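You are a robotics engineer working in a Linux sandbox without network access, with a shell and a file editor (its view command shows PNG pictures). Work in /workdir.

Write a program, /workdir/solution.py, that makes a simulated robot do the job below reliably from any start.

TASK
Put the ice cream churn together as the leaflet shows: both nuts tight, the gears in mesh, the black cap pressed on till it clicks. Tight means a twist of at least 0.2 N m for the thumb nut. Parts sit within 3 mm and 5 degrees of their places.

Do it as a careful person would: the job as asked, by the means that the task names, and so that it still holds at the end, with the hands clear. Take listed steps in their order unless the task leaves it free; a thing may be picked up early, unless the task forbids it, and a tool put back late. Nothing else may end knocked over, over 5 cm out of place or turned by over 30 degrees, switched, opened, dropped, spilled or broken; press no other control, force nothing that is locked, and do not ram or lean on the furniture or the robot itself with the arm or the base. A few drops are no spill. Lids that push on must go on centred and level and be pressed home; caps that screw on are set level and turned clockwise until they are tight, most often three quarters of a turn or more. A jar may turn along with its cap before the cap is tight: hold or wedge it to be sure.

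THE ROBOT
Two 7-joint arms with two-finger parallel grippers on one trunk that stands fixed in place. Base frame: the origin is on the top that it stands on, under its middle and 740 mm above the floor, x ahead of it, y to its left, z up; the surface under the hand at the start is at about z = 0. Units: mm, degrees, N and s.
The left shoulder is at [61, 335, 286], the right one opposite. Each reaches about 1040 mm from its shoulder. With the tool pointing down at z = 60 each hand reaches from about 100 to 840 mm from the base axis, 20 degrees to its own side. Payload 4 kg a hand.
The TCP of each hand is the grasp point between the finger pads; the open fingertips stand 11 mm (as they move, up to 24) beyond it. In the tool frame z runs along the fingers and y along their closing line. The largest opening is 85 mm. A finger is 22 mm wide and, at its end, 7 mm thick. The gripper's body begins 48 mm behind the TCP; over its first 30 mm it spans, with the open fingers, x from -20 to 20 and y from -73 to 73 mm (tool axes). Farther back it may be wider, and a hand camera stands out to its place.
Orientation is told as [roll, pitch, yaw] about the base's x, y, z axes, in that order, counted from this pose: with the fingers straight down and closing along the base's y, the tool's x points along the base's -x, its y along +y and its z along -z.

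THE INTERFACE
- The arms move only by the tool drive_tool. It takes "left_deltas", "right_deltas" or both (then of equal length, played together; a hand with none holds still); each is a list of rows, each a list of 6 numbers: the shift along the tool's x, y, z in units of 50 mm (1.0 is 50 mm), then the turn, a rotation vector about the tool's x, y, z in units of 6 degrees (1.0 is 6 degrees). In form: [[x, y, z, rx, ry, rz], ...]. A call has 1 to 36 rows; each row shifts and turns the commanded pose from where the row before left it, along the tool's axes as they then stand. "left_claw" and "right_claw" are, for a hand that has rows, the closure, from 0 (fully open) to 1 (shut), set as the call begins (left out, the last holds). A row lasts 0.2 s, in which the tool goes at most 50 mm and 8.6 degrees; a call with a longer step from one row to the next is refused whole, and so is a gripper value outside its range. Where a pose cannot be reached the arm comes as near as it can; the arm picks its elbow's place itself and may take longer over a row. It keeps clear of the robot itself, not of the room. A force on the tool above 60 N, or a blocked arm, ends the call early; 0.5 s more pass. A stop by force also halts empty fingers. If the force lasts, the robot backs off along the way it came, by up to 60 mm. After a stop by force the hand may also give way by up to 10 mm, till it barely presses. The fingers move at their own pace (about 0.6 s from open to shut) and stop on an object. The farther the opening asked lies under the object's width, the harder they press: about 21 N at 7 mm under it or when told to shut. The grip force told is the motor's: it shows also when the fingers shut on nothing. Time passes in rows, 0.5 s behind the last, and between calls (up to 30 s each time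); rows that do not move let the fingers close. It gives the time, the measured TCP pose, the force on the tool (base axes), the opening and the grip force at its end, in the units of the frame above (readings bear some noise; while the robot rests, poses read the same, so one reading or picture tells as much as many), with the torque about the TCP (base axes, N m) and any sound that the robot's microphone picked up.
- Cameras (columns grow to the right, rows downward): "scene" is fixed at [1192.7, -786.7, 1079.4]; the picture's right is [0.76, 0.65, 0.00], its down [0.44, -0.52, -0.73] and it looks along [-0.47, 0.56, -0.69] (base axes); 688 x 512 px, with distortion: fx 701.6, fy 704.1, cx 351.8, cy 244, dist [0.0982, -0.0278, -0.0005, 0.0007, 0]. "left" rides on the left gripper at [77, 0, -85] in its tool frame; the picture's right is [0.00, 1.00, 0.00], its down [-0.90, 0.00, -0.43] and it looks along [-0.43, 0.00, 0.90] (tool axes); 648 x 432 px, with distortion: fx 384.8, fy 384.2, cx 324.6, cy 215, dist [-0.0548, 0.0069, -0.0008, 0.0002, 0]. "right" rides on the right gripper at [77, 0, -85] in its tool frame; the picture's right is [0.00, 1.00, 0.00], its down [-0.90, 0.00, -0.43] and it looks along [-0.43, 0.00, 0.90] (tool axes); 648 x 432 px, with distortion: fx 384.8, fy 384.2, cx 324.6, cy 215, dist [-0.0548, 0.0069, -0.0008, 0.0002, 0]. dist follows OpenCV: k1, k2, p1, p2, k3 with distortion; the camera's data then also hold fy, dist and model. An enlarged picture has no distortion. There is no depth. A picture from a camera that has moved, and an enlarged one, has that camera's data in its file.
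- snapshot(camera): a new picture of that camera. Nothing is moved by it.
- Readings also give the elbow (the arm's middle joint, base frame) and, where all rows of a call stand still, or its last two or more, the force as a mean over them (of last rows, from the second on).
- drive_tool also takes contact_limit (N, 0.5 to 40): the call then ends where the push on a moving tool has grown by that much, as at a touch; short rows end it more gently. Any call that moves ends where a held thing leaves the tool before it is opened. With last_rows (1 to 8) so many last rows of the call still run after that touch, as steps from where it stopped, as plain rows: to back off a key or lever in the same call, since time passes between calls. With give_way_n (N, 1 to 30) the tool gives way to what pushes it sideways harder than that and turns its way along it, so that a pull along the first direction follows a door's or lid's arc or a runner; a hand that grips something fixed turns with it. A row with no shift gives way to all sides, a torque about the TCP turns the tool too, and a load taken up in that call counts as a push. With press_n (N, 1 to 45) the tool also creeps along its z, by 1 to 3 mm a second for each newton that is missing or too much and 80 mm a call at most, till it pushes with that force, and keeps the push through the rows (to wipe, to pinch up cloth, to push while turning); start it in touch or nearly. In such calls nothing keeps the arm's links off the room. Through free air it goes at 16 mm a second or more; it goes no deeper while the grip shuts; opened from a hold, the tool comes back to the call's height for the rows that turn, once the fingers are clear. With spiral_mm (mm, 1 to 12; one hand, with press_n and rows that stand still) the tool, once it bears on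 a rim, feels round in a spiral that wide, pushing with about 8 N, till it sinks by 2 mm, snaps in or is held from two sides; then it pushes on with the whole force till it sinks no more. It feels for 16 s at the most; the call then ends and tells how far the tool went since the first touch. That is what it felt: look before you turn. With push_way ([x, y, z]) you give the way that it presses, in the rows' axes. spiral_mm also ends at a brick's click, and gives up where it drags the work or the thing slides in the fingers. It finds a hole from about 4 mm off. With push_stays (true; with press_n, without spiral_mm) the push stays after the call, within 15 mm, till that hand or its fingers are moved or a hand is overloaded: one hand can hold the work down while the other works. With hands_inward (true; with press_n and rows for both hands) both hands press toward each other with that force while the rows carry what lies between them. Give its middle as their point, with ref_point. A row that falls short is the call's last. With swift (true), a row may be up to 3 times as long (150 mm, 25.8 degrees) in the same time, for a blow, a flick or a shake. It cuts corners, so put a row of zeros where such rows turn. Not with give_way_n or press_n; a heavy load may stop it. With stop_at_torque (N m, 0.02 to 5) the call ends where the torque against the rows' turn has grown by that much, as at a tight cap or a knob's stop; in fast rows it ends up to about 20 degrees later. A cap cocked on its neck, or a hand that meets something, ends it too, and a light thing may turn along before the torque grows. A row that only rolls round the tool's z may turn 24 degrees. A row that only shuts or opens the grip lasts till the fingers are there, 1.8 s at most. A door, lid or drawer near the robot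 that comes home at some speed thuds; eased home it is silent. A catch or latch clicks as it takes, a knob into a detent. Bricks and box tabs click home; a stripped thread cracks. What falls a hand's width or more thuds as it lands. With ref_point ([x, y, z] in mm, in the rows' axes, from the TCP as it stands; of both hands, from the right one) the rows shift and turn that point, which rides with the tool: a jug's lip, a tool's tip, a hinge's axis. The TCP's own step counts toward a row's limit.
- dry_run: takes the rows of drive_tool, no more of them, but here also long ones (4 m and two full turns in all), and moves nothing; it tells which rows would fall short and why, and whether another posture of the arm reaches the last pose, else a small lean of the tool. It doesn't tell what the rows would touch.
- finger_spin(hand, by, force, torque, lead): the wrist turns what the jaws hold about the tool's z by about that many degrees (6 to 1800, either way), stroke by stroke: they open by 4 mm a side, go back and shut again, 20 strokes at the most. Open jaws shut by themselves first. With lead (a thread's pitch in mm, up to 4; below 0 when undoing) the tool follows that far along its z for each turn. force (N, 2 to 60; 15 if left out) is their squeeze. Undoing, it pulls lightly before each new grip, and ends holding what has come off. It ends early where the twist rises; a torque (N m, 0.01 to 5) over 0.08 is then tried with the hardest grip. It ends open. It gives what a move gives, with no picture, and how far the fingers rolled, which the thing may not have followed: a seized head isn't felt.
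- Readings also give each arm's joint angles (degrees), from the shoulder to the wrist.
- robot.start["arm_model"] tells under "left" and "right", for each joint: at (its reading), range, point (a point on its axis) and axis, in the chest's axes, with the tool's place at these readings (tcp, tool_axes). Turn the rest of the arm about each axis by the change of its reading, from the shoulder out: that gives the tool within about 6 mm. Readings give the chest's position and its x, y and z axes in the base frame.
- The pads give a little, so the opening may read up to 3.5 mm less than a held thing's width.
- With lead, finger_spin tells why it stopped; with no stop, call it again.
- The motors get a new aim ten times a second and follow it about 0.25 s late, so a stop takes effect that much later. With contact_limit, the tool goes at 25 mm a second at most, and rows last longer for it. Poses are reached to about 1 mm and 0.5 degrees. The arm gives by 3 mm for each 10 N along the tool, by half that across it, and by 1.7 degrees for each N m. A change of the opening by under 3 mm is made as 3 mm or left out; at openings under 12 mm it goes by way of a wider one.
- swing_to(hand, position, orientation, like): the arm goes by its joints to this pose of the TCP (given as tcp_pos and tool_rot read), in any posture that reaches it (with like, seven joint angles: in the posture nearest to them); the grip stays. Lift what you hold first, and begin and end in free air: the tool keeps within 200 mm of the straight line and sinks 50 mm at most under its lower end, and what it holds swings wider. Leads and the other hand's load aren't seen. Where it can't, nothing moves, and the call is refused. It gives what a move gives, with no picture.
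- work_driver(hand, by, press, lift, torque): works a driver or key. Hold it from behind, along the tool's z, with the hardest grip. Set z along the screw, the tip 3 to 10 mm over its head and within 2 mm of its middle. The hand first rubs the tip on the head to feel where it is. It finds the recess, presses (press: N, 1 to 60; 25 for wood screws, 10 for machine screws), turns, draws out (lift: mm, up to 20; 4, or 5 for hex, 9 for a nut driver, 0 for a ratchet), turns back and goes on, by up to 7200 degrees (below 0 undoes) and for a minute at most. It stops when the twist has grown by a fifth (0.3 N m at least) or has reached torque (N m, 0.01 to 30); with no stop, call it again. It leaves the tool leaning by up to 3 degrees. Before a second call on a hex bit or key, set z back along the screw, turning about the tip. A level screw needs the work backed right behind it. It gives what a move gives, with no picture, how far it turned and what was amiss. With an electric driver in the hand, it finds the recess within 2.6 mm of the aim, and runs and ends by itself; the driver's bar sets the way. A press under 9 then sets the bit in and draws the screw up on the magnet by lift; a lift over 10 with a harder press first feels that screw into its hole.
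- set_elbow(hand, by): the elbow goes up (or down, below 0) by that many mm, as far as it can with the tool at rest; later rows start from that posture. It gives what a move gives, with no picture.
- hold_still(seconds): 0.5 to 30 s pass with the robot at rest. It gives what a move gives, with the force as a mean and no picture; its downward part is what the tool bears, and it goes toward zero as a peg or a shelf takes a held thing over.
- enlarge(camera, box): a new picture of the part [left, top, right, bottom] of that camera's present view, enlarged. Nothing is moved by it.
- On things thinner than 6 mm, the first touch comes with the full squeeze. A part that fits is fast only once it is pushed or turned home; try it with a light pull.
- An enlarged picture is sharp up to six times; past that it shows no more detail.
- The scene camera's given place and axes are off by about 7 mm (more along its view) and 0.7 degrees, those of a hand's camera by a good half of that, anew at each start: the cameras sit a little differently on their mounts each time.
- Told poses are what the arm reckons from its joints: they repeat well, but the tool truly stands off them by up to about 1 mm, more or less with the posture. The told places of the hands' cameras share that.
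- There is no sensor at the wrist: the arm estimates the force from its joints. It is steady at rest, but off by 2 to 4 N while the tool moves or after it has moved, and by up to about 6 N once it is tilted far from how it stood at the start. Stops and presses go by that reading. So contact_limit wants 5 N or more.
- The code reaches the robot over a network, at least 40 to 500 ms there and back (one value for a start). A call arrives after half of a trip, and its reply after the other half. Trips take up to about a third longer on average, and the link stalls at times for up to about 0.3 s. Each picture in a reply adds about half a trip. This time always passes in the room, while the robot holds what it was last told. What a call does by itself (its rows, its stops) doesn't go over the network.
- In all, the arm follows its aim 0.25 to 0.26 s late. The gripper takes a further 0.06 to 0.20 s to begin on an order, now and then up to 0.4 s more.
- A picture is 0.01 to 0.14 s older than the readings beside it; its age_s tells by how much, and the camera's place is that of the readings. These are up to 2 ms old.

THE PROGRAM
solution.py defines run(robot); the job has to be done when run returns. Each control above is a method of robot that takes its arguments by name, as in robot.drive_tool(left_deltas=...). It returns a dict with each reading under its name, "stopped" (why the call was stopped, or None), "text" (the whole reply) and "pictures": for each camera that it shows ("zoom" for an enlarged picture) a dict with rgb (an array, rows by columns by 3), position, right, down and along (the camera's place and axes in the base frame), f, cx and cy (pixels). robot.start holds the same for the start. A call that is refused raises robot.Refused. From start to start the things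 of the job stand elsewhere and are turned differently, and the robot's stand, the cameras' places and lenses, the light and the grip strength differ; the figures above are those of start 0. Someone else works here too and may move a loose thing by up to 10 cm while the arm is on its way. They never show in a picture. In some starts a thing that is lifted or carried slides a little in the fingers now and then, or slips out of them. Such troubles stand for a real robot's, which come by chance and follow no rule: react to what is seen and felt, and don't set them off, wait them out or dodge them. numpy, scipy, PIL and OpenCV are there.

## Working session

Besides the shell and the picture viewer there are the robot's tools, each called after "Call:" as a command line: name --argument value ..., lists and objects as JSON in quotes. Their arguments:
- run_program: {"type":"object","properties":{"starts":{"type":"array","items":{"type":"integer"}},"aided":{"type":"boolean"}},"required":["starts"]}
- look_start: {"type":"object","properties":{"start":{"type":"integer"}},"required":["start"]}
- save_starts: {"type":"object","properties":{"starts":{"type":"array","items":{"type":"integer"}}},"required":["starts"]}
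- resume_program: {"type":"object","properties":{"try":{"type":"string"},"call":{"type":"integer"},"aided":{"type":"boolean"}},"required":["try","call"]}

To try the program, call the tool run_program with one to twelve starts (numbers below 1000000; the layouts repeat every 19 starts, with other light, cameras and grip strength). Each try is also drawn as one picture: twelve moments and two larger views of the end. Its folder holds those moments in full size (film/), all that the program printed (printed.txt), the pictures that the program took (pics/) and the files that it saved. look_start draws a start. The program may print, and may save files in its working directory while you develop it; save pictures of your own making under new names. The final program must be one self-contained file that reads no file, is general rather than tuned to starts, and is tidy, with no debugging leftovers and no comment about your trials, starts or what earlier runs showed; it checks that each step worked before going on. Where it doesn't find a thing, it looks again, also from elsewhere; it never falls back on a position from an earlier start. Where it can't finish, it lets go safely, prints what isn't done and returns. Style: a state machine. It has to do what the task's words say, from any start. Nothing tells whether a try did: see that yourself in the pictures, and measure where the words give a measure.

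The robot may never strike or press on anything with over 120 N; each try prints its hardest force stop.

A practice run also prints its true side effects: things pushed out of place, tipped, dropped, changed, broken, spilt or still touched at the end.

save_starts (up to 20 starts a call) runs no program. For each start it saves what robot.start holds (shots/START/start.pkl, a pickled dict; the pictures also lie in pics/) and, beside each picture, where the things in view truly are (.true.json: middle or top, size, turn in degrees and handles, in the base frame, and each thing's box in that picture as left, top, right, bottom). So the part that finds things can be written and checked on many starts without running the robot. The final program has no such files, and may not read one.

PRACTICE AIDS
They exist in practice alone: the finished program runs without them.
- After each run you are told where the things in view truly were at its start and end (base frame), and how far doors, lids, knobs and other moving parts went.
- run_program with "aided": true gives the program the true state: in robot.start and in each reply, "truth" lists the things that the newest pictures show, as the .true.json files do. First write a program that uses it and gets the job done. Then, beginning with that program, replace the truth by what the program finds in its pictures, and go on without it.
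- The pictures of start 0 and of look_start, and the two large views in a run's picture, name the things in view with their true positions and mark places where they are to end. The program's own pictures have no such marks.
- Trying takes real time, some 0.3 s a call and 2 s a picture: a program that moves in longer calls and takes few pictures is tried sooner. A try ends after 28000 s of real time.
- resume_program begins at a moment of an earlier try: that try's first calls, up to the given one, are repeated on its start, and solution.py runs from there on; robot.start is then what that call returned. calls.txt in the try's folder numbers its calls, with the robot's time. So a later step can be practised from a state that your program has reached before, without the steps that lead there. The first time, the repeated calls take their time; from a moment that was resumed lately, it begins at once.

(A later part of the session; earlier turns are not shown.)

```bash
cd /workdir/dev; cat src/c_vision.py src/d_finder.py
```

```text
# ---------------------------------------------------------------- pictures and edge fitting


class Camera:
    """An ideal camera at a pose, with the things known to stand in its way as (shape, frame) pairs."""

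    def __init__(self, frame, focal=385.0, centre=(324, 216), size=(648, 432), blockers=()):
        self.focal, self.centre, self.size = float(focal), np.array(centre, float), np.array(size)
        self.blockers = list(blockers)
        self.place(frame)

    def place(self, frame):
        self.frame, self.from_base, self.eye = frame, inverse(frame), frame[:3, 3]

    def pixels(self, camera_points):
        return camera_points[..., :2] / np.maximum(camera_points[..., 2:], 1.0) * self.focal + self.centre

    def project(self, points):
        return self.pixels(transform(self.from_base, points))

    def inside(self, pixels, margin=2):
        return np.all((pixels >= margin) & (pixels <= self.size - 1 - margin), axis=-1)

    def at_height(self, pixels, z):
        """Where the rays through these pixels meet the level z."""
        flat = (np.asarray(pixels, float) - self.centre) / self.focal
        rays = np.concatenate([flat, np.ones(flat.shape[:-1] + (1,))], -1) @ self.frame[:3, :3].T
        return self.eye + rays * ((z - self.eye[2]) / np.minimum(rays[..., 2:], -1e-3))

    def blocked(self, points, others=()):
        """Which points are hidden by the blockers or by other (shape, frame) pairs."""
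        result = np.zeros(len(points), bool)
        if not len(points):
            return result
        lengths = np.linalg.norm(points - self.eye, axis=1)
        rays = (points - self.eye) / lengths[:, None]
        aim = unit(rays.mean(0))
        cone = math.acos(min((rays @ aim).min(), 1))
        for shape, frame in [*others, *self.blockers]:
            axes = frame[:3, :3]
            eye, way = (self.eye - frame[:3, 3]) @ axes, aim @ axes
            to_middle = shape.middle - eye
            distance = math.sqrt(to_middle @ to_middle)
            if distance < shape.radius or (math.acos(min(way @ to_middle / distance, 1))
                                           < cone + math.asin(shape.radius / distance)):
                result |= shape.hides(eye, rays @ axes, lengths - 0.4, way, cone)
        return result

    def edges(self, shape, frame, most=900):
        """The shape's edge points that this view shows: their indices, and how many points each stands for."""
        placed = self.from_base @ frame
        index = shape.contour(inverse(placed)[:3, 3])
        points = transform(placed, shape.points[index])
        index = index[(points[:, 2] > 20) & self.inside(self.pixels(points), 3)]
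        stride = max(len(index) / most, 1)
        index = index[(np.arange(int(len(index) / stride)) * stride).astype(int)]
        return index[~self.blocked(transform(frame, shape.points[index]), [(shape, frame)])], stride

    def trace(self, shape, frame, index, stride):
        """For edge points: their place in the camera's frame, pixel, normal and length in the picture."""
        placed = self.from_base @ frame
        points = transform(placed, shape.points[index])
        pixels = self.pixels(points)
        along = self.pixels(points + shape.steps[index] @ placed[:3, :3].T) - pixels
        lengths = np.linalg.norm(along, axis=1) + 1e-9
        return points, pixels, along[:, ::-1] * (1, -1) / lengths[:, None], lengths * stride


class View(Camera):
    """An undistorted picture; correction is the camera's true pose in the frame of its told pose."""

    def __init__(self, picture, correction, opening):
        axes = Rotation.from_matrix(np.column_stack([picture["right"], picture["down"], picture["along"]]))
        self.told, self.rgb = pose(picture["position"], axes.as_matrix()), picture["rgb"]
        size = self.rgb.shape[1::-1]
        self.tool = self.told @ inverse(CAMERA_MOUNT)
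        self.fingers = finger_shape(round(opening)), self.tool
        super().__init__(self.told @ correction, picture["f"], (picture["cx"], picture["cy"]), size, [self.fingers])
        if picture.get("dist") is not None:
            lens = np.array([[self.focal, 0, self.centre[0]], [0, picture["fy"], self.centre[1]], [0, 0, 1]])
            ideal = lens.copy()
            ideal[1, 1] = self.focal
            maps = cv2.initUndistortRectifyMap(lens, np.array(picture["dist"], float), None, ideal, size, cv2.CV_32FC1)
            self.rgb = cv2.remap(self.rgb, *maps, cv2.INTER_CUBIC, borderMode=cv2.BORDER_REPLICATE)
        tone = cv2.GaussianBlur((self.rgb.astype(np.float32) / 255 + 0.02) ** 0.8 * 255, (0, 0), 0.9)
        self.slopes = [cv2.Sobel(tone, cv2.CV_32F, dx, 1 - dx, scale=1 / 8) for dx in (1, 0)]
        self.grain = float(np.percentile(np.linalg.norm(self.slopes[0], axis=2)[::4, ::4], 35))
        self.neutral = np.array([95.0, 101.0, 97.0])
        self._maps, self._tints, self._silhouettes = {}, {}, {}

    def silhouette(self, shape, frame):
        key = id(shape), frame.tobytes()
        if key not in self._silhouettes:
            mask = np.zeros(self.rgb.shape[:2], np.uint8)
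            triangles = transform(self.from_base @ frame, shape.triangles)
            for corners in self.pixels(triangles[(triangles[..., 2] > 20).all(1)]).round().astype(np.int32):
                cv2.fillConvexPoly(mask, corners, 1)
            self._silhouettes[key] = cv2.dilate(mask, np.ones((5, 5), np.uint8)) > 0
        return self._silhouettes[key]

    def unblocked(self):
        """The pixels that show none of the blockers."""
        return ~np.any([self.silhouette(*blocker) for blocker in self.blockers], axis=0)

    def balance(self, board):
        """Takes the board's colour for neutral, which evens out the light and the camera's cast."""
        samples = self.rgb[self.silhouette(BOARD.shape, board) & self.unblocked()]
        if len(samples) > 3000:
            self.neutral, self._tints = np.median(samples, 0), {}

    def tint(self, name):
        """The pixels of a named colour, as ones."""
        if not self._tints:
            light = cv2.GaussianBlur(self.rgb.astype(np.float32), (0, 0), 0.8) / self.neutral
            logs, bright = np.log(light + 0.06), light.max(2)
            red, blue = logs[..., 0] - logs[..., 1], logs[..., 2] - logs[..., 1]
            grey = (np.abs(red - 0.11) < 0.06) & (np.abs(blue - 0.02) < 0.075)
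            around = cv2.morphologyEx(bright, cv2.MORPH_CLOSE, np.ones((29, 29), np.uint8))
            self._tints = {"green": (red < -0.15) & (blue < 0), "blue": (blue > 0.22) & (red < -0.1),
                           "red": (red > 0.5) & (blue > -0.4), "brass": (red + blue < -0.17) & (red > 0.05),
                           "cream": (np.abs(red - 0.15) < 0.07) & (blue < -0.14) & (red + blue < -0.02),
                           "white": grey & (bright > 1.5), "grey": grey & (bright > 0.4), "dark": bright < 0.33,
                           "black": (bright < 0.45 * np.minimum(around, 1)) & (np.abs(red + blue) < 0.3) & (red < 0.3),
                           "wood": (red > 0.2) & (blue < -0.2) & (np.abs(red + blue) < 0.12),
                           "paper": (np.abs(red - 0.13) < 0.06) & (np.abs(blue + 0.04) < 0.07) & (bright > 0.8)}
        return self._tints[name].astype(np.float32)

    def brightness(self, points):
        columns, rows = np.clip(self.project(points), 0, self.size - 1).round().astype(int).T
        return float(self.rgb[rows, columns].mean())

    def _saturate(self, slope):
        return slope ** 2 / (slope ** 2 + (1.5 + 2.5 * self.grain) ** 2)

    def nearest_edges(self, pixels, normals, reach):
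        """For each pixel, the offset along its normal to the likeliest edge, and that edge's clearness."""
        offsets = np.arange(-int(reach) - 2, int(reach) + 3, dtype=np.float32)
        probes = (pixels[:, None] + normals[:, None] * offsets[:, None]).astype(np.float32)
        gx, gy = (cv2.remap(slope, probes[..., 0], probes[..., 1], cv2.INTER_LINEAR) for slope in self.slopes)
        nx, ny = normals.T.astype(np.float32)[:, :, None, None]
        across = np.linalg.norm(gx * nx + gy * ny, axis=2)
        along = np.linalg.norm(gx * ny - gy * nx, axis=2)
        before, here, after = across[:, :-2], across[:, 1:-1], across[:, 2:]
        clear = self._saturate(np.maximum(here - 1.5 * along[:, 1:-1], 0)) * ((here >= before) & (here > after))
        best = np.argmax(clear * here ** 0.25 * np.exp(-(offsets[1:-1] / (reach + 0.5)) ** 2), axis=1)
        rows = np.arange(len(best))
        before, here, after = before[rows, best], here[rows, best], after[rows, best]
        fraction = 0.5 * (before - after) / np.minimum(before - 2 * here + after, -1e-6)
        return offsets[1:-1][best] + np.clip(fraction, -0.5, 0.5), clear[rows, best]

    def edge_maps(self, reach):
        """For eight directions of the normal: how clear and near an edge is at each pixel."""
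        if reach not in self._maps:
            gx, gy = self.slopes
            kernel = cv2.getStructuringElement(cv2.MORPH_ELLIPSE, (2 * int(reach * 0.6) + 1,) * 2)
            maps = []
            for angle in np.arange(8) * np.pi / 8:
                nx, ny = float(np.cos(angle)), float(np.sin(angle))
                slope = np.linalg.norm(gx * nx + gy * ny, axis=2) - np.linalg.norm(gx * ny - gy * nx, axis=2)
                clear = cv2.dilate(self._saturate(np.maximum(slope, 0) * 0.7), kernel)
                clear = cv2.GaussianBlur(clear, (0, 0), reach * 0.45)
                maps.append(clear - 0.5 * cv2.blur(clear, (8 * reach + 1,) * 2))
            self._maps[reach] = np.array(maps, np.float16)
        return self._maps[reach]


def nudged(frame, centre, step):
    """The frame after a small shift and a small turn (radians) about a centre."""
    rotation = cv2.Rodrigues(np.asarray(step[3:], float))[0]
    return pose(rotation @ (frame[:3, 3] - centre) + centre + step[:3], rotation @ frame[:3, :3])


def edge_rows(view, shape, frame, edges, reach):
    """Matches edge points to the picture: their places, pixel gradients (base frame), misses and weights."""
    points, pixels, normals, lengths = view.trace(shape, frame, *edges)
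    misses, clear = view.nearest_edges(pixels, normals, reach)
    depth = points[:, 2:]
    gradients = np.column_stack([normals, -(normals * points[:, :2] / depth).sum(1)]) * view.focal / depth
    weights = clear * np.minimum(lengths, 12) / 12
    return transform(view.frame, points), gradients @ view.frame[:3, :3].T, misses, weights


def robust_step(jacobian, misses, weights, stiffness, pull):
    """A Gauss-Newton step that discounts outliers; the prior's stiffness pulls the step toward pull."""
    step = np.zeros(jacobian.shape[1])
    for _ in range(4):
        trust = weights / (1 + (misses - jacobian @ step) ** 2) ** 2
        normal = jacobian.T @ (jacobian * trust[:, None]) + stiffness
        step = np.linalg.solve(normal, jacobian.T @ (trust * misses) + stiffness @ pull)
    return step


def fit_together(sights, frame, reaches, shift=(20, 20, 20), swivel=(20, 20, 20), prior=None, axes=np.eye(3)):
    """Refines the pose that the shapes share on the pictures' edges; sights are (shape, view) pairs.

    The reaches are search distances in mm, coarse to fine. shift (mm) and swivel (degrees) tell how far
    the pose may stray from the prior along and about the given axes."""
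    prior, middle = frame if prior is None else prior, sights[0][0].middle
    both = np.kron(np.eye(2), axes)
    stiffness = both @ np.diag(1 / np.concatenate([shift, np.radians(swivel)]) ** 2) @ both.T
    for reach in reaches:
        visible = [view.edges(shape, frame) for shape, view in sights]
        for _ in range(2):
            centre = transform(frame, middle)
            rows = []
            for (shape, view), edges in zip(sights, visible):
                if len(edges[0]):
                    pixel_reach = np.clip(reach * view.focal / np.linalg.norm(centre - view.eye), 1.5, 45)
                    points, gradients, misses, weights = edge_rows(view, shape, frame, edges, pixel_reach)
                    jacobian = np.hstack([gradients, np.cross(points - centre, gradients)])
                    scale = max(0.35 * pixel_reach, 0.6)
                    rows.append((jacobian / scale, misses / scale, weights))
            if not rows:
                return frame
            pull = np.concatenate([transform(prior, middle) - centre,
                                   np.radians(turn_vector(prior[:3, :3] @ frame[:3, :3].T))])
            frame = nudged(frame, centre, robust_step(*(np.concatenate(part) for part in zip(*rows)), stiffness, pull))
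    return frame


def fit(shape, frame, views, reaches, *limits, **options):
    return fit_together([(shape, view) for view in views], frame, reaches, *limits, **options)


def agreement(shape, frame, views, tolerance=0.25):
    """The share of the shape's visible edges that the pictures confirm, and their length in mm."""
    confirmed = total = 0.0
    for view in views:
        edges = view.edges(shape, frame)
        if len(edges[0]):
            points, pixels, normals, lengths = view.trace(shape, frame, *edges)
            scale = view.focal / np.median(points[:, 2])
            allowed = max(tolerance * scale, 1.0)
            misses, clear = view.nearest_edges(pixels, normals, 1.5 * allowed)
            confirmed += (lengths * clear * np.exp(-0.5 * (misses / allowed) ** 2)).sum() / scale
            total += lengths.sum() / scale
    return confirmed / max(total, 1e-9), confirmed


def scan(shape, frame, views, offsets, reach):
    """How well the edges match for each shift of the pose, and their length; reach (mm) is the miss tolerated."""
    scores, total = np.zeros(len(offsets)), 1e-9
    for view in views:
        edges = view.edges(shape, frame, 260)
        if len(edges[0]) < 8:
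            continue
        points, _, normals, lengths = view.trace(shape, frame, *edges)
        scale = view.focal / points[:, 2].mean()
        bins = np.round(np.arctan2(normals[:, 1], normals[:, 0]) * 8 / np.pi).astype(np.int32) % 8
        maps = view.edge_maps(int(min((2, 3, 4, 6, 9, 13, 19), key=lambda n: abs(n - reach * scale))))
        x, y, z = points.T.astype(np.float32)[:, None] + (offsets @ view.frame[:3, :3]).T.astype(np.float32)[..., None]
        z = np.float32(view.focal) / np.maximum(z, 1)
        columns, rows = (np.clip(flat * z + np.float32(centre + 0.5), 0, int(size) - 1).astype(np.int32)
                         for flat, centre, size in zip((x, y), view.centre, view.size))
        scores += maps[bins, rows, columns].astype(np.float32) @ (lengths / scale).astype(np.float32)
        total += lengths.sum() / scale
    return scores / total, total


def peaks(places, scores, count, apart):
    """The best-scoring places that lie some way apart."""
    chosen, scores = [], np.array(scores, float)
    while len(chosen) < count and np.isfinite(scores).any():
        chosen.append(places[np.argmax(scores)])
        scores[np.linalg.norm(places - chosen[-1], axis=1) < apart] = -np.inf
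    return chosen


# ---------------------------------------------------------------- finding things in pictures

TABLE_MIDDLE, TABLE_HALF = np.array([550.0, 0.0]), np.array([450.0, 690.0])


def off_board(board, points):
    """How far points lie beyond the board's edge, seen from above."""
    beyond = np.abs(transform(inverse(board), points)[..., :2] - BOARD_MIDDLE) - BOARD_HALF
    return np.linalg.norm(np.maximum(beyond, 0), axis=-1)


def seeds(kind, views, board, count):
    """Places on the table where the views agree on the kind's colour, the likeliest first."""
    height, radius = kind.spot
    pitch = max(radius / 3, 3.0)
    places = grid((TABLE_HALF[0], pitch), (TABLE_HALF[1], pitch), (0, 1)) + (*TABLE_MIDDLE, height + BOARD_TOP)
    evidence, weight = np.zeros(len(places)), np.zeros(len(places))
    for view in views:
        size = (int(1.7 * radius * view.focal / (1.1 * view.eye[2] - height)) // 2 * 2 + 1,) * 2
        free, pixels = view.unblocked().astype(np.float32), view.project(places)
        seen = view.inside(pixels)
        columns, rows = pixels[seen].round().astype(int).T
        tinted = free * view.tint(kind.tint)
        around = cv2.blur(tinted, (4 * size[0] + 1,) * 2) / (cv2.blur(free, (4 * size[0] + 1,) * 2) + 0.1)
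        evidence[seen] += (cv2.blur(tinted, size) * (1 - around))[rows, columns]
        weight[seen] += cv2.blur(free, size)[rows, columns]
    scores = evidence / (weight + 0.5)
    if board is not None:
        scores *= 0.4 + 0.6 * np.exp(-(off_board(board, places) / 90) ** 2)
    return peaks(places[scores > 0.08], scores[scores > 0.08], count, 2 * radius)


def best_views(views, place, radius, count=3):
    """The views that show the most of a ball round a place."""
    ball = place + grid((radius, radius / 2), (radius, radius / 2), (0, 1)) * 0.8
    shares = [np.mean(view.inside(view.project(ball)) & ~view.blocked(ball)) / np.linalg.norm(view.eye - place)
              for view in views]
    return [views[index] for index in np.argsort(shares)[::-1][:count] if shares[index] > 0.3 * max(shares)]


def bore_darkness(frame, view):
    """How much darker the cap's bore looks than the ring round it, if it faces the camera."""
    if angle_between(-frame[:3, 2], view.eye - frame[:3, 3]) > 70:
        return 0.0
    bore, ring = (view.brightness(transform(frame, np.pad(np.vstack([circle(r, 40) for r in radii]), ((0, 0), (0, 1)))))
                  for radii in ((1, 2, 3), (5.6, 6.2, 6.8)))
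    return float(np.clip(0.8 - bore / (ring + 1), -0.4, 0.4))


class Sighting:
    """A kind at a pose, and how well the views bear it out."""

    def __init__(self, kind, frame, views, tolerance=0.25):
        self.kind, self.frame = kind, frame
        self.match, self.length = agreement(kind.shape, frame, views, tolerance)
        self.merit = self.length * (1 - 0.6 * (1 - self.match) / max(self.match, 0.05))
        if kind is CAP:
            self.merit += 80 * sum(bore_darkness(frame, view) for view in views)


def likeliest(sightings):
    return max(sightings, key=lambda sighting: sighting.merit)


def reach_for(shape, place, views):
    """The coarsest miss, in mm, from which a fit still finds its way."""
    return max(min(shape.radius / 14, 5.0), 2 * np.median([np.linalg.norm(place - view.eye) / view.focal for view in views]))


def lowest(shape, frame):
    return transform(frame, shape.vertices)[:, 2].min()


def recognise(kind, place, views, spread, lies, levels=(0, BOARD_TOP, 21)):
    """The best sighting of a kind that lies in one of the given ways within spread of a place."""
    shape = kind.shape
    views = best_views(views, place, shape.radius) or views[:1]
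    reach = reach_for(shape, place, views)
    offsets = np.vstack([grid((spread, reach), (spread, reach), (0, 1)) + (0, 0, level) for level in levels])
    guesses = []
    for rotation in lies:
        frame = pose((*(place - rotation @ shape.middle)[:2], -(shape.vertices @ rotation[2]).min()), rotation)
        scores, length = scan(shape, frame, views, offsets, reach)
        guesses.append((scores.max() * length ** 0.3, shifted(frame, offsets[scores.argmax()])))
    sightings = []
    for _, frame in sorted(guesses, key=lambda guess: -guess[0])[:3 + len(lies) // 25]:
        frame = fit(shape, frame, views, reach * np.array([1.3, 1, 0.7, 0.5, 0.3]), (10, 10, 4), (8, 8, 10))
        sightings.append(Sighting(kind, frame, views))
    best = likeliest(sightings)
    twins = [fit(shape, best.frame @ twin, views, reach * np.array([1, 0.5, 0.3]), (3, 3, 3), (5, 5, 5))
             for twin in kind.twins if lowest(shape, best.frame @ twin) > lowest(shape, best.frame) - 8]
    return likeliest([best, *(Sighting(kind, frame, views) for frame in twins)])


def track(kind, frame, views, shift, swivel, spread=0.0, spins=(0,)):
    """A thing's pose anew, near the one known. shift and swivel tell how far the fit may stray;
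    it also starts from the best place within spread, for each of the spins."""
    reach = reach_for(kind.shape, transform(frame, kind.shape.middle), views)
    starts = [frame]
    offsets = grid((spread, reach / 2), (spread, reach / 2), (0, 1))
    for start in (spun(frame, spin) for spin in spins if spread):
        starts.append(shifted(start, offsets[scan(kind.shape, start, views, offsets, reach)[0].argmax()]))
    reaches = np.geomspace(min(reach * 1.3, 3.0), 0.4, 5)
    return likeliest(Sighting(kind, fit(kind.shape, start, views, reaches, shift, swivel), views, 0.35) for start in starts)


def track_held(kind, hold, view):
    """The pose of a part in the fingers. It can slide along the pads, pivot between them and roll if it is round."""
    shape, axes = kind.shape, view.tool[:3, :3]

    def settled(frame):
        frame = fit(shape, frame, [view], (2, 1.5, 1, 0.7, 0.5, 0.4), (1.5, 0.5, 0.7), (0.7, 2, 3), axes=axes)
        return Sighting(kind, frame, [view], 0.35)

    rolls = (0, -4, 4, -8, 8, -14, 14) if kind in (BLOCK, CRANK) else (0,)
    best = likeliest(settled(spun(view.tool, roll) @ hold) for roll in rolls)
    best = likeliest([best, settled(best.frame)])
    if best.match < 0.5:
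        offsets, guesses = grid((10, 1), (0, 1), (14, 1)) @ axes.T, []
        for pivot in range(-40, 41, 4):
            frame = view.tool @ pose((0, 0, 12), turn(Y, pivot)) @ pose((0, 0, -12)) @ hold
            scores = scan(shape, frame, [view], offsets, 1.2)[0]
            guesses.append((scores.max(), shifted(frame, offsets[scores.argmax()])))
        slid = likeliest(settled(frame) for _, frame in sorted(guesses, key=lambda guess: -guess[0])[:4])
        if slid.match > best.match + 0.08:
            best = slid
    return best


def is_gone(thing, view):
    """Whether a wide view plainly shows that a thing is no longer where it was."""
    outline = view.silhouette(thing.shape, thing.frame)
    visible = outline & view.unblocked()
    if not view.inside(view.project(thing.middle()), 25) or visible.sum() < 0.6 * outline.sum():
        return False
    if thing.shape.radius < SMALL:
        return view.tint("dark" if thing.kind is CAP else thing.kind.tint)[visible].mean() < 0.1 and (
            agreement(thing.shape, thing.frame, [view], 1.5)[0] < 0.4)
    return track(thing.kind, thing.frame, [view], (2, 2, 1), (1, 1, 2), 7).match < 0.3


def find_board(pail, views):
    """The pail looks the same from both sides; the board's edges tell which way round its frame is."""
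    return max((pail, spun(pail, 180)), key=lambda frame: agreement(BOARD.shape, frame, views, 2.0)[0])


def find_leaflet(board, views):
    """The leaflet stands behind the board: its place is where its face covers the most paper and no wood."""
    face = transform(LEAFLET_FACE, grid((205, 20.5), (0, 1), (145, 29)) + (0, 0, 152))
    offsets = (grid((240, 8), (100, 8), (0, 1)) + (0, 290, -BOARD_TOP)) @ board[:3, :3].T + board[:3, 3]
    guesses = []
    for yaw in yaw_of(board) + np.arange(-24, 25, 4):
        places = offsets[:, None] + face @ turn(Z, yaw).T
        scores = np.zeros(len(offsets))
        for view in views:
            pixels = view.project(places)
            columns, rows = np.moveaxis(np.clip(pixels, 0, view.size - 1).astype(int), -1, 0)
            worth = (view.tint("paper") - view.tint("wood")) * view.unblocked()
            scores += (worth[rows, columns] * view.inside(pixels)).sum(1)
        guesses.append((scores.max(), upright(offsets[scores.argmax()], yaw)))
    frame = max(guesses, key=lambda guess: guess[0])[1]
    return fit(LEAFLET.shape, frame, views, (12, 8, 4), (10, 10, 0.1), (0.1, 0.1, 3))
```

```bash
cd /workdir/dev; cat src/e_hand.py; sed -n 1,170p src/f_room.py
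```

```text
# ---------------------------------------------------------------- arms

UPPER_ARM, FOREARM, WRIST = 420.8, 314.3, 309.5
PLAIN_POSTURE = [0, 20, 0, 85, 0, 80, 0]
NO_CARGO = np.zeros((0, 3))


class Trouble(Exception):
    """A step didn't go as planned."""


class Slipped(Trouble):
    """The held part has left the fingers."""


def attitude(tool):
    """A tool's lean from straight down, as a rotation vector, and its yaw."""
    lean = turn_onto(-Z, tool[:3, 2])
    return np.append(turn_vector(lean), yaw_of(lean.T @ tool[:3, :3] @ DOWN))


def tool_at(position, lean_and_yaw):
    lean = lean_and_yaw[:3]
    return pose(position, turn(lean, np.linalg.norm(lean)) @ turn(Z, lean_and_yaw[3]) @ DOWN)


class Hand:
    """One arm with its gripper and camera."""

    def __init__(self, robot, side):
        self.robot, self.side, self.sign = robot, side, 1 if side == "left" else -1
        self.shoulder = np.add(robot.start["chest position"], robot.start["arm_model"][side]["point"][1])
        self.correction, self.calibrated = np.eye(4), False
        self.load = None  # the thing in the fingers
        self.hold = None  # its pose in the tool frame
        self.shunned = []  # poses of the tool that have given trouble
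        self.sounds = []
        self._read(robot.start)
        self.tool = self.told

    def _read(self, reply):
        def reading(name):
            return np.array(reply[f"{self.side}_{name}"], float)

        self.reply = reply
        rotation = Rotation.from_euler("xyz", reading("tool_rot"), degrees=True).as_matrix()
        self.told = pose(reading("tcp_pos"), rotation @ DOWN)
        self.width, self.force, self.elbow = float(reading("width")), reading("wrist_force"), reading("elbow")
        self.joints = reading("joint angles")
        self.roll = -self.sign * self.joints[6]

    def call(self, control, **arguments):
        """Runs a control of the robot that leaves the tool at a place known only from the readings."""
        self._read(getattr(self.robot, control)(**arguments))
        self.tool = self.told
        self.sounds.append(str(self.reply.get("heard", "")))
        return self.reply

    def cargo(self):
        """Points on the load, in the tool frame."""
        return transform(self.hold, self.load.shape.sparse) if self.load else NO_CARGO

    def posture(self, tools):
        """With the elbow up: the wrist's distance from the shoulder, its bend and roll, and the elbow's place."""
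        axes = tools[..., :3, :3]
        reach = tools[..., :3, 3] - WRIST * axes[..., 2] - self.shoulder
        span = np.linalg.norm(reach, axis=-1, keepdims=True)
        along = np.minimum((span ** 2 + UPPER_ARM ** 2 - FOREARM ** 2) / (2 * span), UPPER_ARM)
        up = Z - reach * reach[..., 2:] / span ** 2
        elbow = reach / span * along + up / np.linalg.norm(up, axis=-1, keepdims=True) * np.sqrt(UPPER_ARM ** 2 - along ** 2)
        x, y, z = np.moveaxis(np.einsum("...ij,...i->...j", axes, reach - elbow), -1, 0)
        return span[..., 0], np.degrees(np.arctan2(np.hypot(x, y), z)), np.degrees(np.arctan2(y, x)), elbow + self.shoulder

    def strain(self, tools):
        """A cost that grows toward the arm's limits and is infinite past them."""
        span, bend, roll, _ = self.posture(tools)
        across = -self.sign * tools[..., 1, 3]
        nearness = np.array([(span - 660) / 62, (360 - span) / 80, (bend - 92) / 19, (35 - bend) / 20,
                             (np.abs(roll) - 120) / 40, (across - 100) / 200])
        return np.where(nearness.max(0) > 1, np.inf, (np.maximum(nearness, 0) ** 2).sum(0))

    def drive(self, poses, opening=None, **options):
        """Goes through the poses, one a row. Returns why it was stopped, if it was."""
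        if opening is not None:
            options[f"{self.side}_claw"] = float(np.clip(1 - opening / FULL_OPENING, 0, 1))
        for first in range(0, len(poses), 36):
            chunk = poses[first:first + 36]
            steps = [inverse(a) @ b for a, b in zip([self.tool, *chunk], chunk)]
            rows = [np.concatenate([step[:3, 3] / 50, turn_vector(step[:3, :3]) / 6]).tolist() for step in steps]
            stopped = self.call("drive_tool", **{f"{self.side}_deltas": rows}, **options)["stopped"]
            if self.load and (self.width < 0.6 or "left the tool" in str(stopped)):
                raise Slipped(f"the {self.load.kind.name} slipped out of the fingers")
            if stopped:
                return stopped
            if any("out of reach" in key for key in self.reply) and gap(self.told, chunk[-1]) + twist_between(self.told, chunk[-1]) > 5:
                raise Trouble(f"the {self.side} arm can't reach")
            if gap(self.told, chunk[-1]) < 3 and twist_between(self.told, chunk[-1]) < 1.5 and "press_n" not in options:
                self.tool = chunk[-1]
        return None

    def follow(self, path, pace=40.0, opening=None, **options):
        """Follows straight lines through the poses, easing in and out, at no more than pace mm a row."""
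        path = [self.tool, *path]
        rows = np.cumsum([0] + [max(gap(a, b) / pace, twist_between(a, b) / 7.5, 1e-6) for a, b in zip(path, path[1:])])
        count = int(np.ceil(rows[-1])) + (2 if rows[-1] > 1 else 0)
        speeds = np.minimum(np.minimum(np.arange(count), np.arange(count)[::-1]) / 3 + 0.34, 1)
        places = np.interp(np.cumsum(speeds) / speeds.sum() * rows[-1], rows, np.arange(len(path)))
        poses = [blend(path[min(int(t), len(path) - 2)], path[min(int(t), len(path) - 2) + 1], t - min(int(t), len(path) - 2))
                 for t in places]
        return self.drive(poses + [path[-1]], opening, **options)

    def move(self, path, pace=40.0, opening=None):
        """A move through free air."""
        stopped = self.follow(path, pace, opening)
        if stopped:
            raise Trouble(f"the {self.side} arm was stopped: {stopped}")

    def feel_to(self, goal, via=None, limit=6.0):
        """A slow move that ends at a touch. Tells whether it touched."""
        return bool(self.follow([goal] if via is None else [via, goal], 5.0, contact_limit=limit))

    def pushing(self, way, force):
        """The options of a move that pushes along a way given in base axes."""
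        return {"press_n": force, "push_way": (way @ self.tool[:3, :3]).tolist()}

    def press(self, way, force, search=None):
        """Pushes at one place; with search, it first feels that many mm round for a hole."""
        self.drive([self.tool] * 5, **self.pushing(way, force), **({"spiral_mm": search} if search else {}))

    def set_opening(self, opening):
        self.drive([self.tool], opening)

    def raise_elbow(self):
        sag = self.posture(self.told)[3][2] - self.elbow[2]
        if sag > 12:
            tool = self.tool
            self.call("set_elbow", hand=self.side, by=float(sag + 10))
            self.tool = tool if gap(tool, self.told) < 3 else self.told

    def is_wound(self):
        """Whether the joints stand so far round that the arm may meet their ends."""
        return np.abs(self.joints[[0, 2, 4]]).max() > 110 or self.joints[5] < 0

    def unwind(self):
        """Swings the arm into its plain posture; the tool has to be high in free air."""
        self.call("swing_to", hand=self.side, position=self.tool[:3, 3].tolist(),
                  orientation=[0.0, 0.0, float(attitude(self.tool)[3])], like=PLAIN_POSTURE)

    def camera(self, tool):
        """The hand's camera as it would stand at a pose of the tool."""
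        return Camera(tool @ CAMERA_MOUNT @ self.correction)

    def look(self, target=None, span=None):
        """A picture: the whole view, or enlarged so that it shows span mm round the target."""
        if target is None:
            picture = self.robot.snapshot(camera=self.side)["pictures"][self.side]
        else:
            camera = self.camera(self.tool)
            half = np.clip(camera.focal * span / 2 / np.linalg.norm(target - camera.eye), 34, 216) * np.array([1.5, 1])
            middle = np.clip(camera.project(target), half, camera.size - half)
            box = [int(round(n)) for n in (*(middle - half), *(middle + half))]
            picture = self.robot.enlarge(camera=self.side, box=box)["pictures"]["zoom"]
        view = View(picture, self.correction, self.width)
        self.tool = view.tool
        return view

    def calibrate(self):
        """Finds how the camera truly sits from the pads that it sees. Returns how well they then match."""
        self.correction = np.eye(4)
        self.set_opening(FULL_OPENING)
        sights = [(pad_shape(self.width), self.look(transform(self.tool, (0, y, -4)), 50)) for y in (46, -46)]
        self.set_opening(34)
        self.drive([self.tool] * 2)
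        sights.append((pad_shape(self.width), self.look(transform(self.tool, (0, 0, 5)), 50)))
        for _, view in sights:
            view.place(CAMERA_MOUNT)
            view.blockers = []
        offsets = grid((9, 1), (9, 1), (12, 1.5)) @ CAMERA_MOUNT[:3, :3].T
        scores = sum(scan(shape, np.eye(4), [view], offsets, 0.8)[0] for shape, view in sights)
        results = []
        for offset in peaks(offsets, scores, 3, 2.5):
            frame = fit_together(sights, pose(offset), (1.5, 1, 0.7, 0.5, 0.4, 0.3), (4, 4, 4), (0.5, 0.5, 0.5))
            results.append((np.mean([agreement(shape, frame, [view], 0.12)[0] for shape, view in sights]), frame))
        match, frame = max(results, key=lambda result: result[0])
        self.correction = inverse(CAMERA_MOUNT) @ inverse(frame) @ CAMERA_MOUNT
        return match


# ---------------------------------------------------------------- planning round what is known to stand in the room

SAFE_GAP = 22.0
TALLEST_LOOSE = 135.0
STAND_OFF, LIFT = 45.0, 35.0


def backed(tool, distance):
    return tool @ pose((0, 0, -distance))


def raised(frame, height):
    return shifted(frame, (0, 0, height))


def crowding(clearance):
    return 6.0 / max(clearance, 0.5)


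class Plan:
    """A hand takes a thing by a grip (the tool in the thing's frame) and brings it to a goal."""

    def __init__(self, hand, thing, grip, width, opening, goal, final):
        self.hand, self.thing, self.grip, self.width, self.opening = hand, thing, grip, width, opening
        self.origin, self.goal, self.final = thing.frame, goal, final
        self.failures = 0

    def hover(self):
        """The thing's pose over the goal."""
        return raised(self.goal, self.thing.kind.hover if self.final else LIFT)

    def shun(self):
        """Makes grips like this one dearer from now on."""
        self.hand.shunned.append(self.origin @ self.grip)


class Room:
    """The ground and the given things, as obstacles."""

    def __init__(self, things, board):
        self.things = [thing for thing in things if thing.frame is not None]
        self.board = board
        self.cloud = np.vstack([(0, 0, -1000), *(transform(thing.frame, thing.shape.cloud) for thing in self.things)])
        self.tree = cKDTree(self.cloud)
        self._patches = {}

    def heights(self, points):
        """How far points are above the board or, beside it, above the table."""
        if self.board is None:
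            return points[..., 2]
        local = transform(inverse(self.board), points)
        return points[..., 2] - BOARD_TOP * np.all(np.abs(local[..., :2] - BOARD_MIDDLE) < BOARD_HALF, axis=-1)

    def ground_gap(self, tools, opening):
        corners = gripper_corners(round(opening))
        return self.heights(corners @ np.swapaxes(tools[..., :3, :3], -1, -2) + tools[..., None, :3, 3]).min(-1)

    def hand_gap(self, hand, tool, opening, most=SAFE_GAP + 3):
        """How near the hand and the forearm come to any thing."""
        cell = tuple(np.round(tool[:3, 3] / 40))
        if cell not in self._patches:
            near = np.linalg.norm(self.cloud - np.multiply(cell, 40), axis=1) < 230
            self._patches[cell] = self.cloud[near & (self.cloud[:, 2] > cell[2] * 40 - 90)].astype(np.float32)
        wrist = backed(tool, WRIST)[:3, 3]
        arm = np.vstack([np.linspace(backed(tool, 150)[:3, 3], wrist, 5), np.linspace(wrist, hand.posture(tool)[3], 7)])
        most = min(most, self.tree.query(arm, distance_upper_bound=55 + most)[0].min() - 55)
        return gripper_gap(transform(inverse(tool), self._patches[cell]), opening, most)

    def free_gap(self, hand, tool, opening, cargo=NO_CARGO):
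        """How near the hand or its cargo comes to any thing or to the ground."""
        points = transform(tool, cargo)
        return min(self.hand_gap(hand, tool, opening), self.ground_gap(tool, opening), self.heights(points).min(initial=30),
                   self.tree.query(points, distance_upper_bound=30)[0].min(initial=30))

    def route(self, hand, start, goal, opening, cargo=NO_CARGO):
        """A clear path for the tool: straight if it may be, else up, across and down. None if there is none."""
        first, last = attitude(start), attitude(goal)
        ends = [self.free_gap(hand, end, opening, cargo) for end in (start, goal)]
        hanging = np.vstack([cargo, (0, 0, fingertip(opening))])
        turns = sorted((wrap(last[3] - first[3]) + whole for whole in (0, 360, -360)), key=abs)
        for level, yaw in itertools.product((0, *range(120, 440, 25)), turns):
            last[3] = first[3] + yaw
            up, down = (self._column(hand, end, level) for end in (start, goal))
            low, high = up[-1][:3, 3], down[-1][:3, 3]
            count = int(max(np.linalg.norm(high - low) / 25, np.abs(last - first).max() / 12)) + 2
            crossing = [tool_at(low + (high - low) * s, first + (last - first) * s) for s in np.linspace(0, 1, count)]
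            if level:
                crossing[1:-1] = [self._within_reach(hand, tool) for tool in crossing[1:-1]]
            path = [*up, *crossing[1:-1], *down[::-1]]
            far = [tool for tool in crossing if min(level_gap(tool, start), level_gap(tool, goal)) > 60]
            if not self._playable(hand, path) or any(transform(tool, hanging)[:, 2].min() < TALLEST_LOOSE for tool in far):
                continue
            checks = [(tool, min(SAFE_GAP, ends[0] - 2 + 0.3 * gap(tool, start), ends[1] - 2 + 0.3 * gap(tool, goal)))
                      for tool in crossing]
            checks += [(tool, min(end, 8) - 2) for column, end in zip((up, down), ends) for tool in column[1:]]
            if all(self.free_gap(hand, tool, opening, cargo) >= need for tool, need in checks[::3] + checks[1::3] + checks[2::3]):
                return path[1:]
        return None

    def _column(self, hand, tool, level):
        """Poses from the tool's up to a level: straight up as far as the arm reaches."""
        rise, span = max(level - tool[2, 3], 0), hand.posture(tool)[0]
        heights = np.linspace(0, rise, int(np.ceil(rise / 25)) + 1)[1:]
        return [tool, *(self._within_reach(hand, raised(tool, height), max(span, 715)) for height in heights)]

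    @staticmethod
    def _within_reach(hand, tool, span=715):
        reach = backed(tool, WRIST)[:3, 3] - hand.shoulder
        flat = np.linalg.norm(reach[:2])
        allowed = np.sqrt(np.clip(flat ** 2, 300 ** 2 - reach[2] ** 2, max(span ** 2 - reach[2] ** 2, 0)))
        return shifted(tool, reach * (1, 1, 0) * (allowed / flat - 1))

    @staticmethod
    def _playable(hand, path):
        span, bend, roll, _ = hand.posture(np.array(path))
        roll = np.unwrap(np.append(hand.roll if path[0] is hand.tool else roll[0], roll), period=360)[1:]
        return (span.max() < max(728, span[0] + 1) and bend.max() < max(114, bend[0] + 1) and bend.min() > min(10, bend[0] - 1)
                and np.abs(roll).max() < max(170, abs(roll[0]) + 5) and abs(roll[-1]) < 175)

    def nearby(self, hand):
        """The present pose of the tool and those round it to which the way is clear, the near ones first."""
        tools, cargo = [hand.tool], hand.cargo()
        for distance, lift, angle in itertools.product((35, 70, 105), (5, 40), range(0, 360, 45)):
            tool = shifted(hand.tool, distance * heading(angle) + lift * Z)
            if np.isfinite(hand.strain(tool)) and all(self.free_gap(hand, blend(hand.tool, tool, share), hand.width, cargo) > 8
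                                                      for share in np.linspace(0, 1, distance // 17 + 1)[1:]):
                tools.append(tool)
        return tools

    def in_sight(self, eye, target, radius):
        """Whether no thing stands between an eye and a ball round the target."""
        length = np.linalg.norm(eye - target)
        steps = np.arange(radius + 6, length, 8.0)
        distances = self.tree.query(target + np.outer(steps, unit(eye - target)), distance_upper_bound=30)[0]
        return bool(np.all(distances > np.minimum(radius * 0.7, 20) * (1 - steps / length) + 2))

    def viewpoints(self, hand, target, radius, unlike=()):
        """Poses of the tool, best first, from which the camera sees the target along a way unlike the given ones."""
        outward = unit((target - hand.shoulder) * (1, 1, 0))
        yaw = attitude(hand.tool)[3]
        tools, sights = [], []
        for lean, turned in itertools.product((0, 20, 40, -15), range(0, 360, 30)):
            rotation = tool_at(target, np.append(np.cross(outward, Z) * lean, yaw + turned))[:3, :3]
            for ahead, aside, distance in itertools.product((0.1, 0.4), (-0.4, 0, 0.4), (250, 310, 390)):
                sights.append(rotation @ unit((-ahead, aside, 1)))
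                tools.append(pose(target - sights[-1] * (distance + radius) - rotation @ CAMERA_MOUNT[:3, 3], rotation))
        tools, sights = np.array(tools), np.array(sights)
        costs = (2 * hand.strain(tools) + np.abs(hand.posture(tools)[2] - hand.roll) / 90 + 3 * (1 + tools[:, 2, 2])
                 + np.linalg.norm(tools[:, :3, 3] - hand.tool[:3, 3], axis=1) / 250
                 + np.linalg.norm(tools[:, :3, 3] - target, axis=1) / 100 + 20 * (sights[:, 2] + np.cos(0.4)) ** 2)
        for way in unlike:
            costs += np.maximum(35 - np.degrees(np.arccos(np.clip(sights @ unit(way), -1, 1))), 0) / 4
        costs[tools[:, 2, 3] < 220] = np.inf
        hidden_ones = []
        for tool in tools[np.argsort(costs)[:min(np.isfinite(costs).sum(), 150)]]:
            if self.hand_gap(hand, tool, FULL_OPENING) > SAFE_GAP:
                if self.in_sight(transform(tool, CAMERA_MOUNT[:3, 3]), target, radius):
                    yield tool
                else:
                    hidden_ones.append(tool)
        yield from hidden_ones[:3]

    def free_spots(self, hands, radius, count=3):
        """Open places on the board, handy for all these hands, to set a part down."""
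        spots = transform(self.board, grid((360, 20), (110, 20), (0, 1)) + (*BOARD_MIDDLE, 0))
        spots[:, 2] = BOARD_TOP
        low = self.tree.query(spots + (0, 0, 15))[0]
        high = self.tree.query(spots + (0, 0, 110))[0]
```

```bash
cd /workdir/dev; sed -n 170,330p src/f_room.py
```

```text
        high = self.tree.query(spots + (0, 0, 110))[0]
        distances = np.array([np.linalg.norm((spots - hand.shoulder)[:, :2], axis=1) for hand in hands])
        scores = (np.minimum(low - radius, 60) + np.minimum(high, 170) / 2
                  - np.abs(distances - 520).max(0) / 4 - np.maximum(distances.max(0) - 640, 0))
        return peaks(spots, np.where(low > radius + 12, scores, -np.inf), count, 70)

    def _picks(self, hand, thing, final):
        """Grips that this hand can reach without touching the ground, the cheapest first."""
        grips, widths, slants, sides, costs = thing.kind.grips()
        tools = thing.frame @ grips
        keep = tools[:, 2, 2] < -0.45
        if final:
            keep &= (slants <= thing.kind.slant) & ((sides == 0) | (thing.kind.slant > 0))
            costs = costs + slants / 20
        grips, widths, costs, tools = grips[keep], widths[keep], costs[keep], tools[keep]
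        costs = costs + hand.strain(tools) + hand.strain(backed(tools, STAND_OFF)) + 3 * (1 + tools[:, 2, 2])
        costs += np.abs(hand.posture(tools)[2] - hand.roll) / 400
        for tool in hand.shunned:
            costs += 5 * ((np.linalg.norm(tools[:, :3, 3] - tool[:3, 3], axis=1) < 25)
                          & (np.einsum("nij,ij->n", tools[:, :3, :3], tool[:3, :3]) > 1 + 2 * np.cos(np.radians(40))))
        settle = self.heights(transform(thing.frame, thing.shape.cloud)).min()
        for width in np.unique(widths):
            rows = np.flatnonzero((widths == width) & np.isfinite(costs))
            above = self.ground_gap(tools[rows], width) - (settle if settle < 3 else 0)
            costs[rows] += np.where(above > 0.6, np.maximum(2.5 - above, 0) * 0.6, np.inf)
        order = np.argsort(costs)[:np.isfinite(costs).sum()]
        return zip(costs[order], grips[order], widths[order])

    def _rests(self, hand, thing, grip, width, spots):
        """Poses on the board in which the thing is easier to take than now, with their costs."""
        closing, goals, costs = grip[:3, 1], [], []
        rests = [(turn(closing, sign * tilt), 4.0 if tilt > 45 else 0.0, 0.03 * (tilt % 90))
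                 for tilt in thing.kind.rests for sign in (1, -1)[:1 + (tilt > 0)]
                 if tilt < 45 or tilt < tilt_of(thing.frame) - 30]
        if tilt_of(thing.frame) > 45:
            rests.append((thing.frame[:3, :3], 12.0, 0.0))
        for rotation, unfinished, wobble in rests:
            if (rotation @ grip[:3, :3])[2, 2] > -0.45:
                continue
            foot = (thing.shape.vertices @ rotation[2]).min()
            drop = max(1.2 - (transform(grip, gripper_corners(round(width))) @ rotation[2]).min() + foot, 0)
            if drop > 3:
                continue
            middle = rotation @ thing.shape.middle
            lying = pose((-middle[0], -middle[1], drop - foot), rotation)
            for rank, spot in enumerate(spots):
                placed = np.array([upright(spot, yaw) @ lying for yaw in range(0, 360, 30)])
                away = np.maximum(placed[:, :3, 2] @ unit((spot - hand.shoulder) * (1, 1, 0)), 0)
                goals.append(placed)
                costs.append(unfinished + wobble + 0.6 * drop + 0.3 * rank + 8 * away
                             + 3 * (1 + (rotation @ grip[:3, :3])[2, 2]))
        return (np.concatenate(goals), np.concatenate(costs)) if goals else (np.zeros((0, 4, 4)), np.zeros(0))

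    def best_goal(self, hand, grip, width, goals, costs, rise, most=np.inf, roll=None):
        """Of the goals for a held thing, the cheapest at which the hand has room to let go: (cost, goal) or None."""
        tools = goals @ grip
        above = tools.copy()
        above[:, 2, 3] += rise
        costs = costs + hand.strain(tools) + hand.strain(above)
        costs += np.abs(hand.posture(tools)[2] - (hand.roll if roll is None else roll)) / 400
        best = None
        for index in np.argsort(costs)[:12]:
            if costs[index] >= most:
                break
            clearance = self.hand_gap(hand, tools[index], min(width + 6, FULL_OPENING), 12)
            if clearance > 1.0 and costs[index] + crowding(clearance) - crowding(12) < most:
                most = costs[index] + crowding(clearance) - crowding(12)
                best = most, goals[index]
        return best

    def plan(self, hand, thing, seats, least=np.inf, taker=None):
        """The best way for a hand to bring a thing to one of the seats or, given a taker, to a pose on the board
        that is easier for that hand. Returns (cost, plan), or None if there is no way that costs less than least."""
        final = taker is None
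        spots = [] if final else self.free_spots((hand, taker), thing.shape.radius)
        rise, patience = (thing.kind.hover, 600 if least > 6 else 60) if final else (LIFT, 5000)
        best = None
        for count, (cost, grip, width) in enumerate(self._picks(hand, thing, final)):
            if cost >= least or count > patience:
                break
            tool = thing.frame @ grip
            goals, costs = (seats, np.zeros(len(seats))) if final else self._rests(hand, thing, grip, width, spots)
            if not len(goals) or cost + costs.min() >= least:
                continue
            for spare in (22, 14, 8):
                opening = min(width + spare, FULL_OPENING)
                clearance = self.hand_gap(hand, tool, opening, 12)
                if clearance > 4:
                    break
            cost += crowding(clearance) - crowding(12) + (22 - spare) / 20
            if clearance < 1.0 or cost + costs.min() >= least or self.ground_gap(tool, opening) < -2:
                continue
            found = self.best_goal(hand, grip, width, goals, costs, rise, least - cost, hand.posture(tool)[2])
            if found and thing.kind.can_pinch(grip, width) and all(
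                    self.hand_gap(hand, backed(tool, back), opening, 3) > 1 for back in (20, 45)):
                least = cost + found[0]
                best = least, Plan(hand, thing, grip, width, opening, found[1], final)
                patience = min(patience, count + (40 if final else 1500))
        return best

    def drags(self, hand, thing):
        """Strokes by which the shut fingertips, set on a thing, draw it into the open: (merit, first pose, last pose)."""
        cloud = transform(thing.frame, thing.shape.cloud)
        hand_place = thing.middle() + thing.frame[:3, 2] * (thing.shape.radius + 70) + 90 * Z
        for way, length in itertools.product(map(heading, range(0, 360, 30)), (60, 110)):
            gaps = [self.tree.query(cloud + way * step)[0].min() for step in range(0, length + 1, 10)]
            if min(gaps) < min(gaps[0], 6) - 2 or gaps[-1] < 6:
                continue
            room = min(gaps[-1], 30) + min(self.tree.query(hand_place + way * length)[0], 120) / 2
            for ahead, lean, yaw in itertools.product((0, 0.3), (0, 20), range(0, 360, 45)):
                spot = thing.middle() + way * ahead * thing.shape.radius
                spot[2] = cloud[np.linalg.norm((cloud - spot)[:, :2], axis=1) < 9, 2].max(initial=0)
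                first = backed(tool_at(spot, np.append(np.cross(Z, way) * lean, yaw)), fingertip(0))
                stroke = np.array([shifted(first, way * step) for step in np.linspace(0, length, 5)])
                merit = room - 10 * hand.strain(stroke).max() - 20 * ahead - lean / 4
                if merit > -np.inf and self.heights(spot) > 3 and all(self.hand_gap(hand, tool, 0) > 6 for tool in stroke):
                    yield merit, stroke[0], stroke[-1]


class Coverage:
    """How much each place on the table is still worth a look, and from where to look next."""

    def __init__(self):
        self.places = grid((TABLE_HALF[0], 30), (TABLE_HALF[1], 30), (0, 1)) + (*TABLE_MIDDLE, 25)
        self.unseen = np.ones(len(self.places))
        self.used = set()

    def best_view(self, hands, active, board, near=None):
        """The hand and the pose of its tool, high over everything, that shows the most that is worth seeing."""
        if board is None:
            outside = np.abs(self.places[:, :2] - (500, 0)) - 200
        else:
            outside = np.abs(transform(inverse(board), self.places)[:, :2] - BOARD_MIDDLE) - BOARD_HALF - 40
        worth = self.unseen * (0.03 + np.exp(-np.linalg.norm(np.maximum(outside, 0), axis=1) / 50))
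        if near is not None:
            worth *= 0.1 + np.exp(-(np.linalg.norm((self.places - near)[:, :2], axis=1) / 200) ** 2)
        options = []
        for hand, x, y, yaw in itertools.product(hands, (300, 420, 540, 640), (-100, 60, 220, 380, 540), range(0, 360, 45)):
            tool = tool_at((x, hand.sign * y, 380), np.array([0, 0, 0, yaw]))
            if (hand.side, x, y, yaw) not in self.used and np.isfinite(hand.strain(tool)):
                gain = worth @ self._quality(hand.camera(tool))
                options.append((gain * (1 if hand is active else 0.6), (hand.side, x, y, yaw), hand, tool))
        _, key, hand, tool = max(options, key=lambda option: option[0])
        self.used.add(key)
        return hand, tool

    def _quality(self, camera):
        """How well each place shows, with the shut fingers at the bottom of the picture."""
        pixels = camera.project(self.places)
        behind_fingers = pixels[:, 1] - 250 > 1.2 * np.maximum(np.abs(pixels[:, 0] - 324) - 45, 0)
        steepness = (camera.eye[2] - self.places[:, 2]) / np.linalg.norm(camera.eye - self.places, axis=1)
        return (camera.inside(pixels, 25) & ~behind_fingers) * steepness ** 2

    def note(self, view):
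        hidden_places = view.blocked(self.places)
        self.unseen *= 1 - self._quality(view) * np.where(hidden_places, 0.3, 0.9)
```

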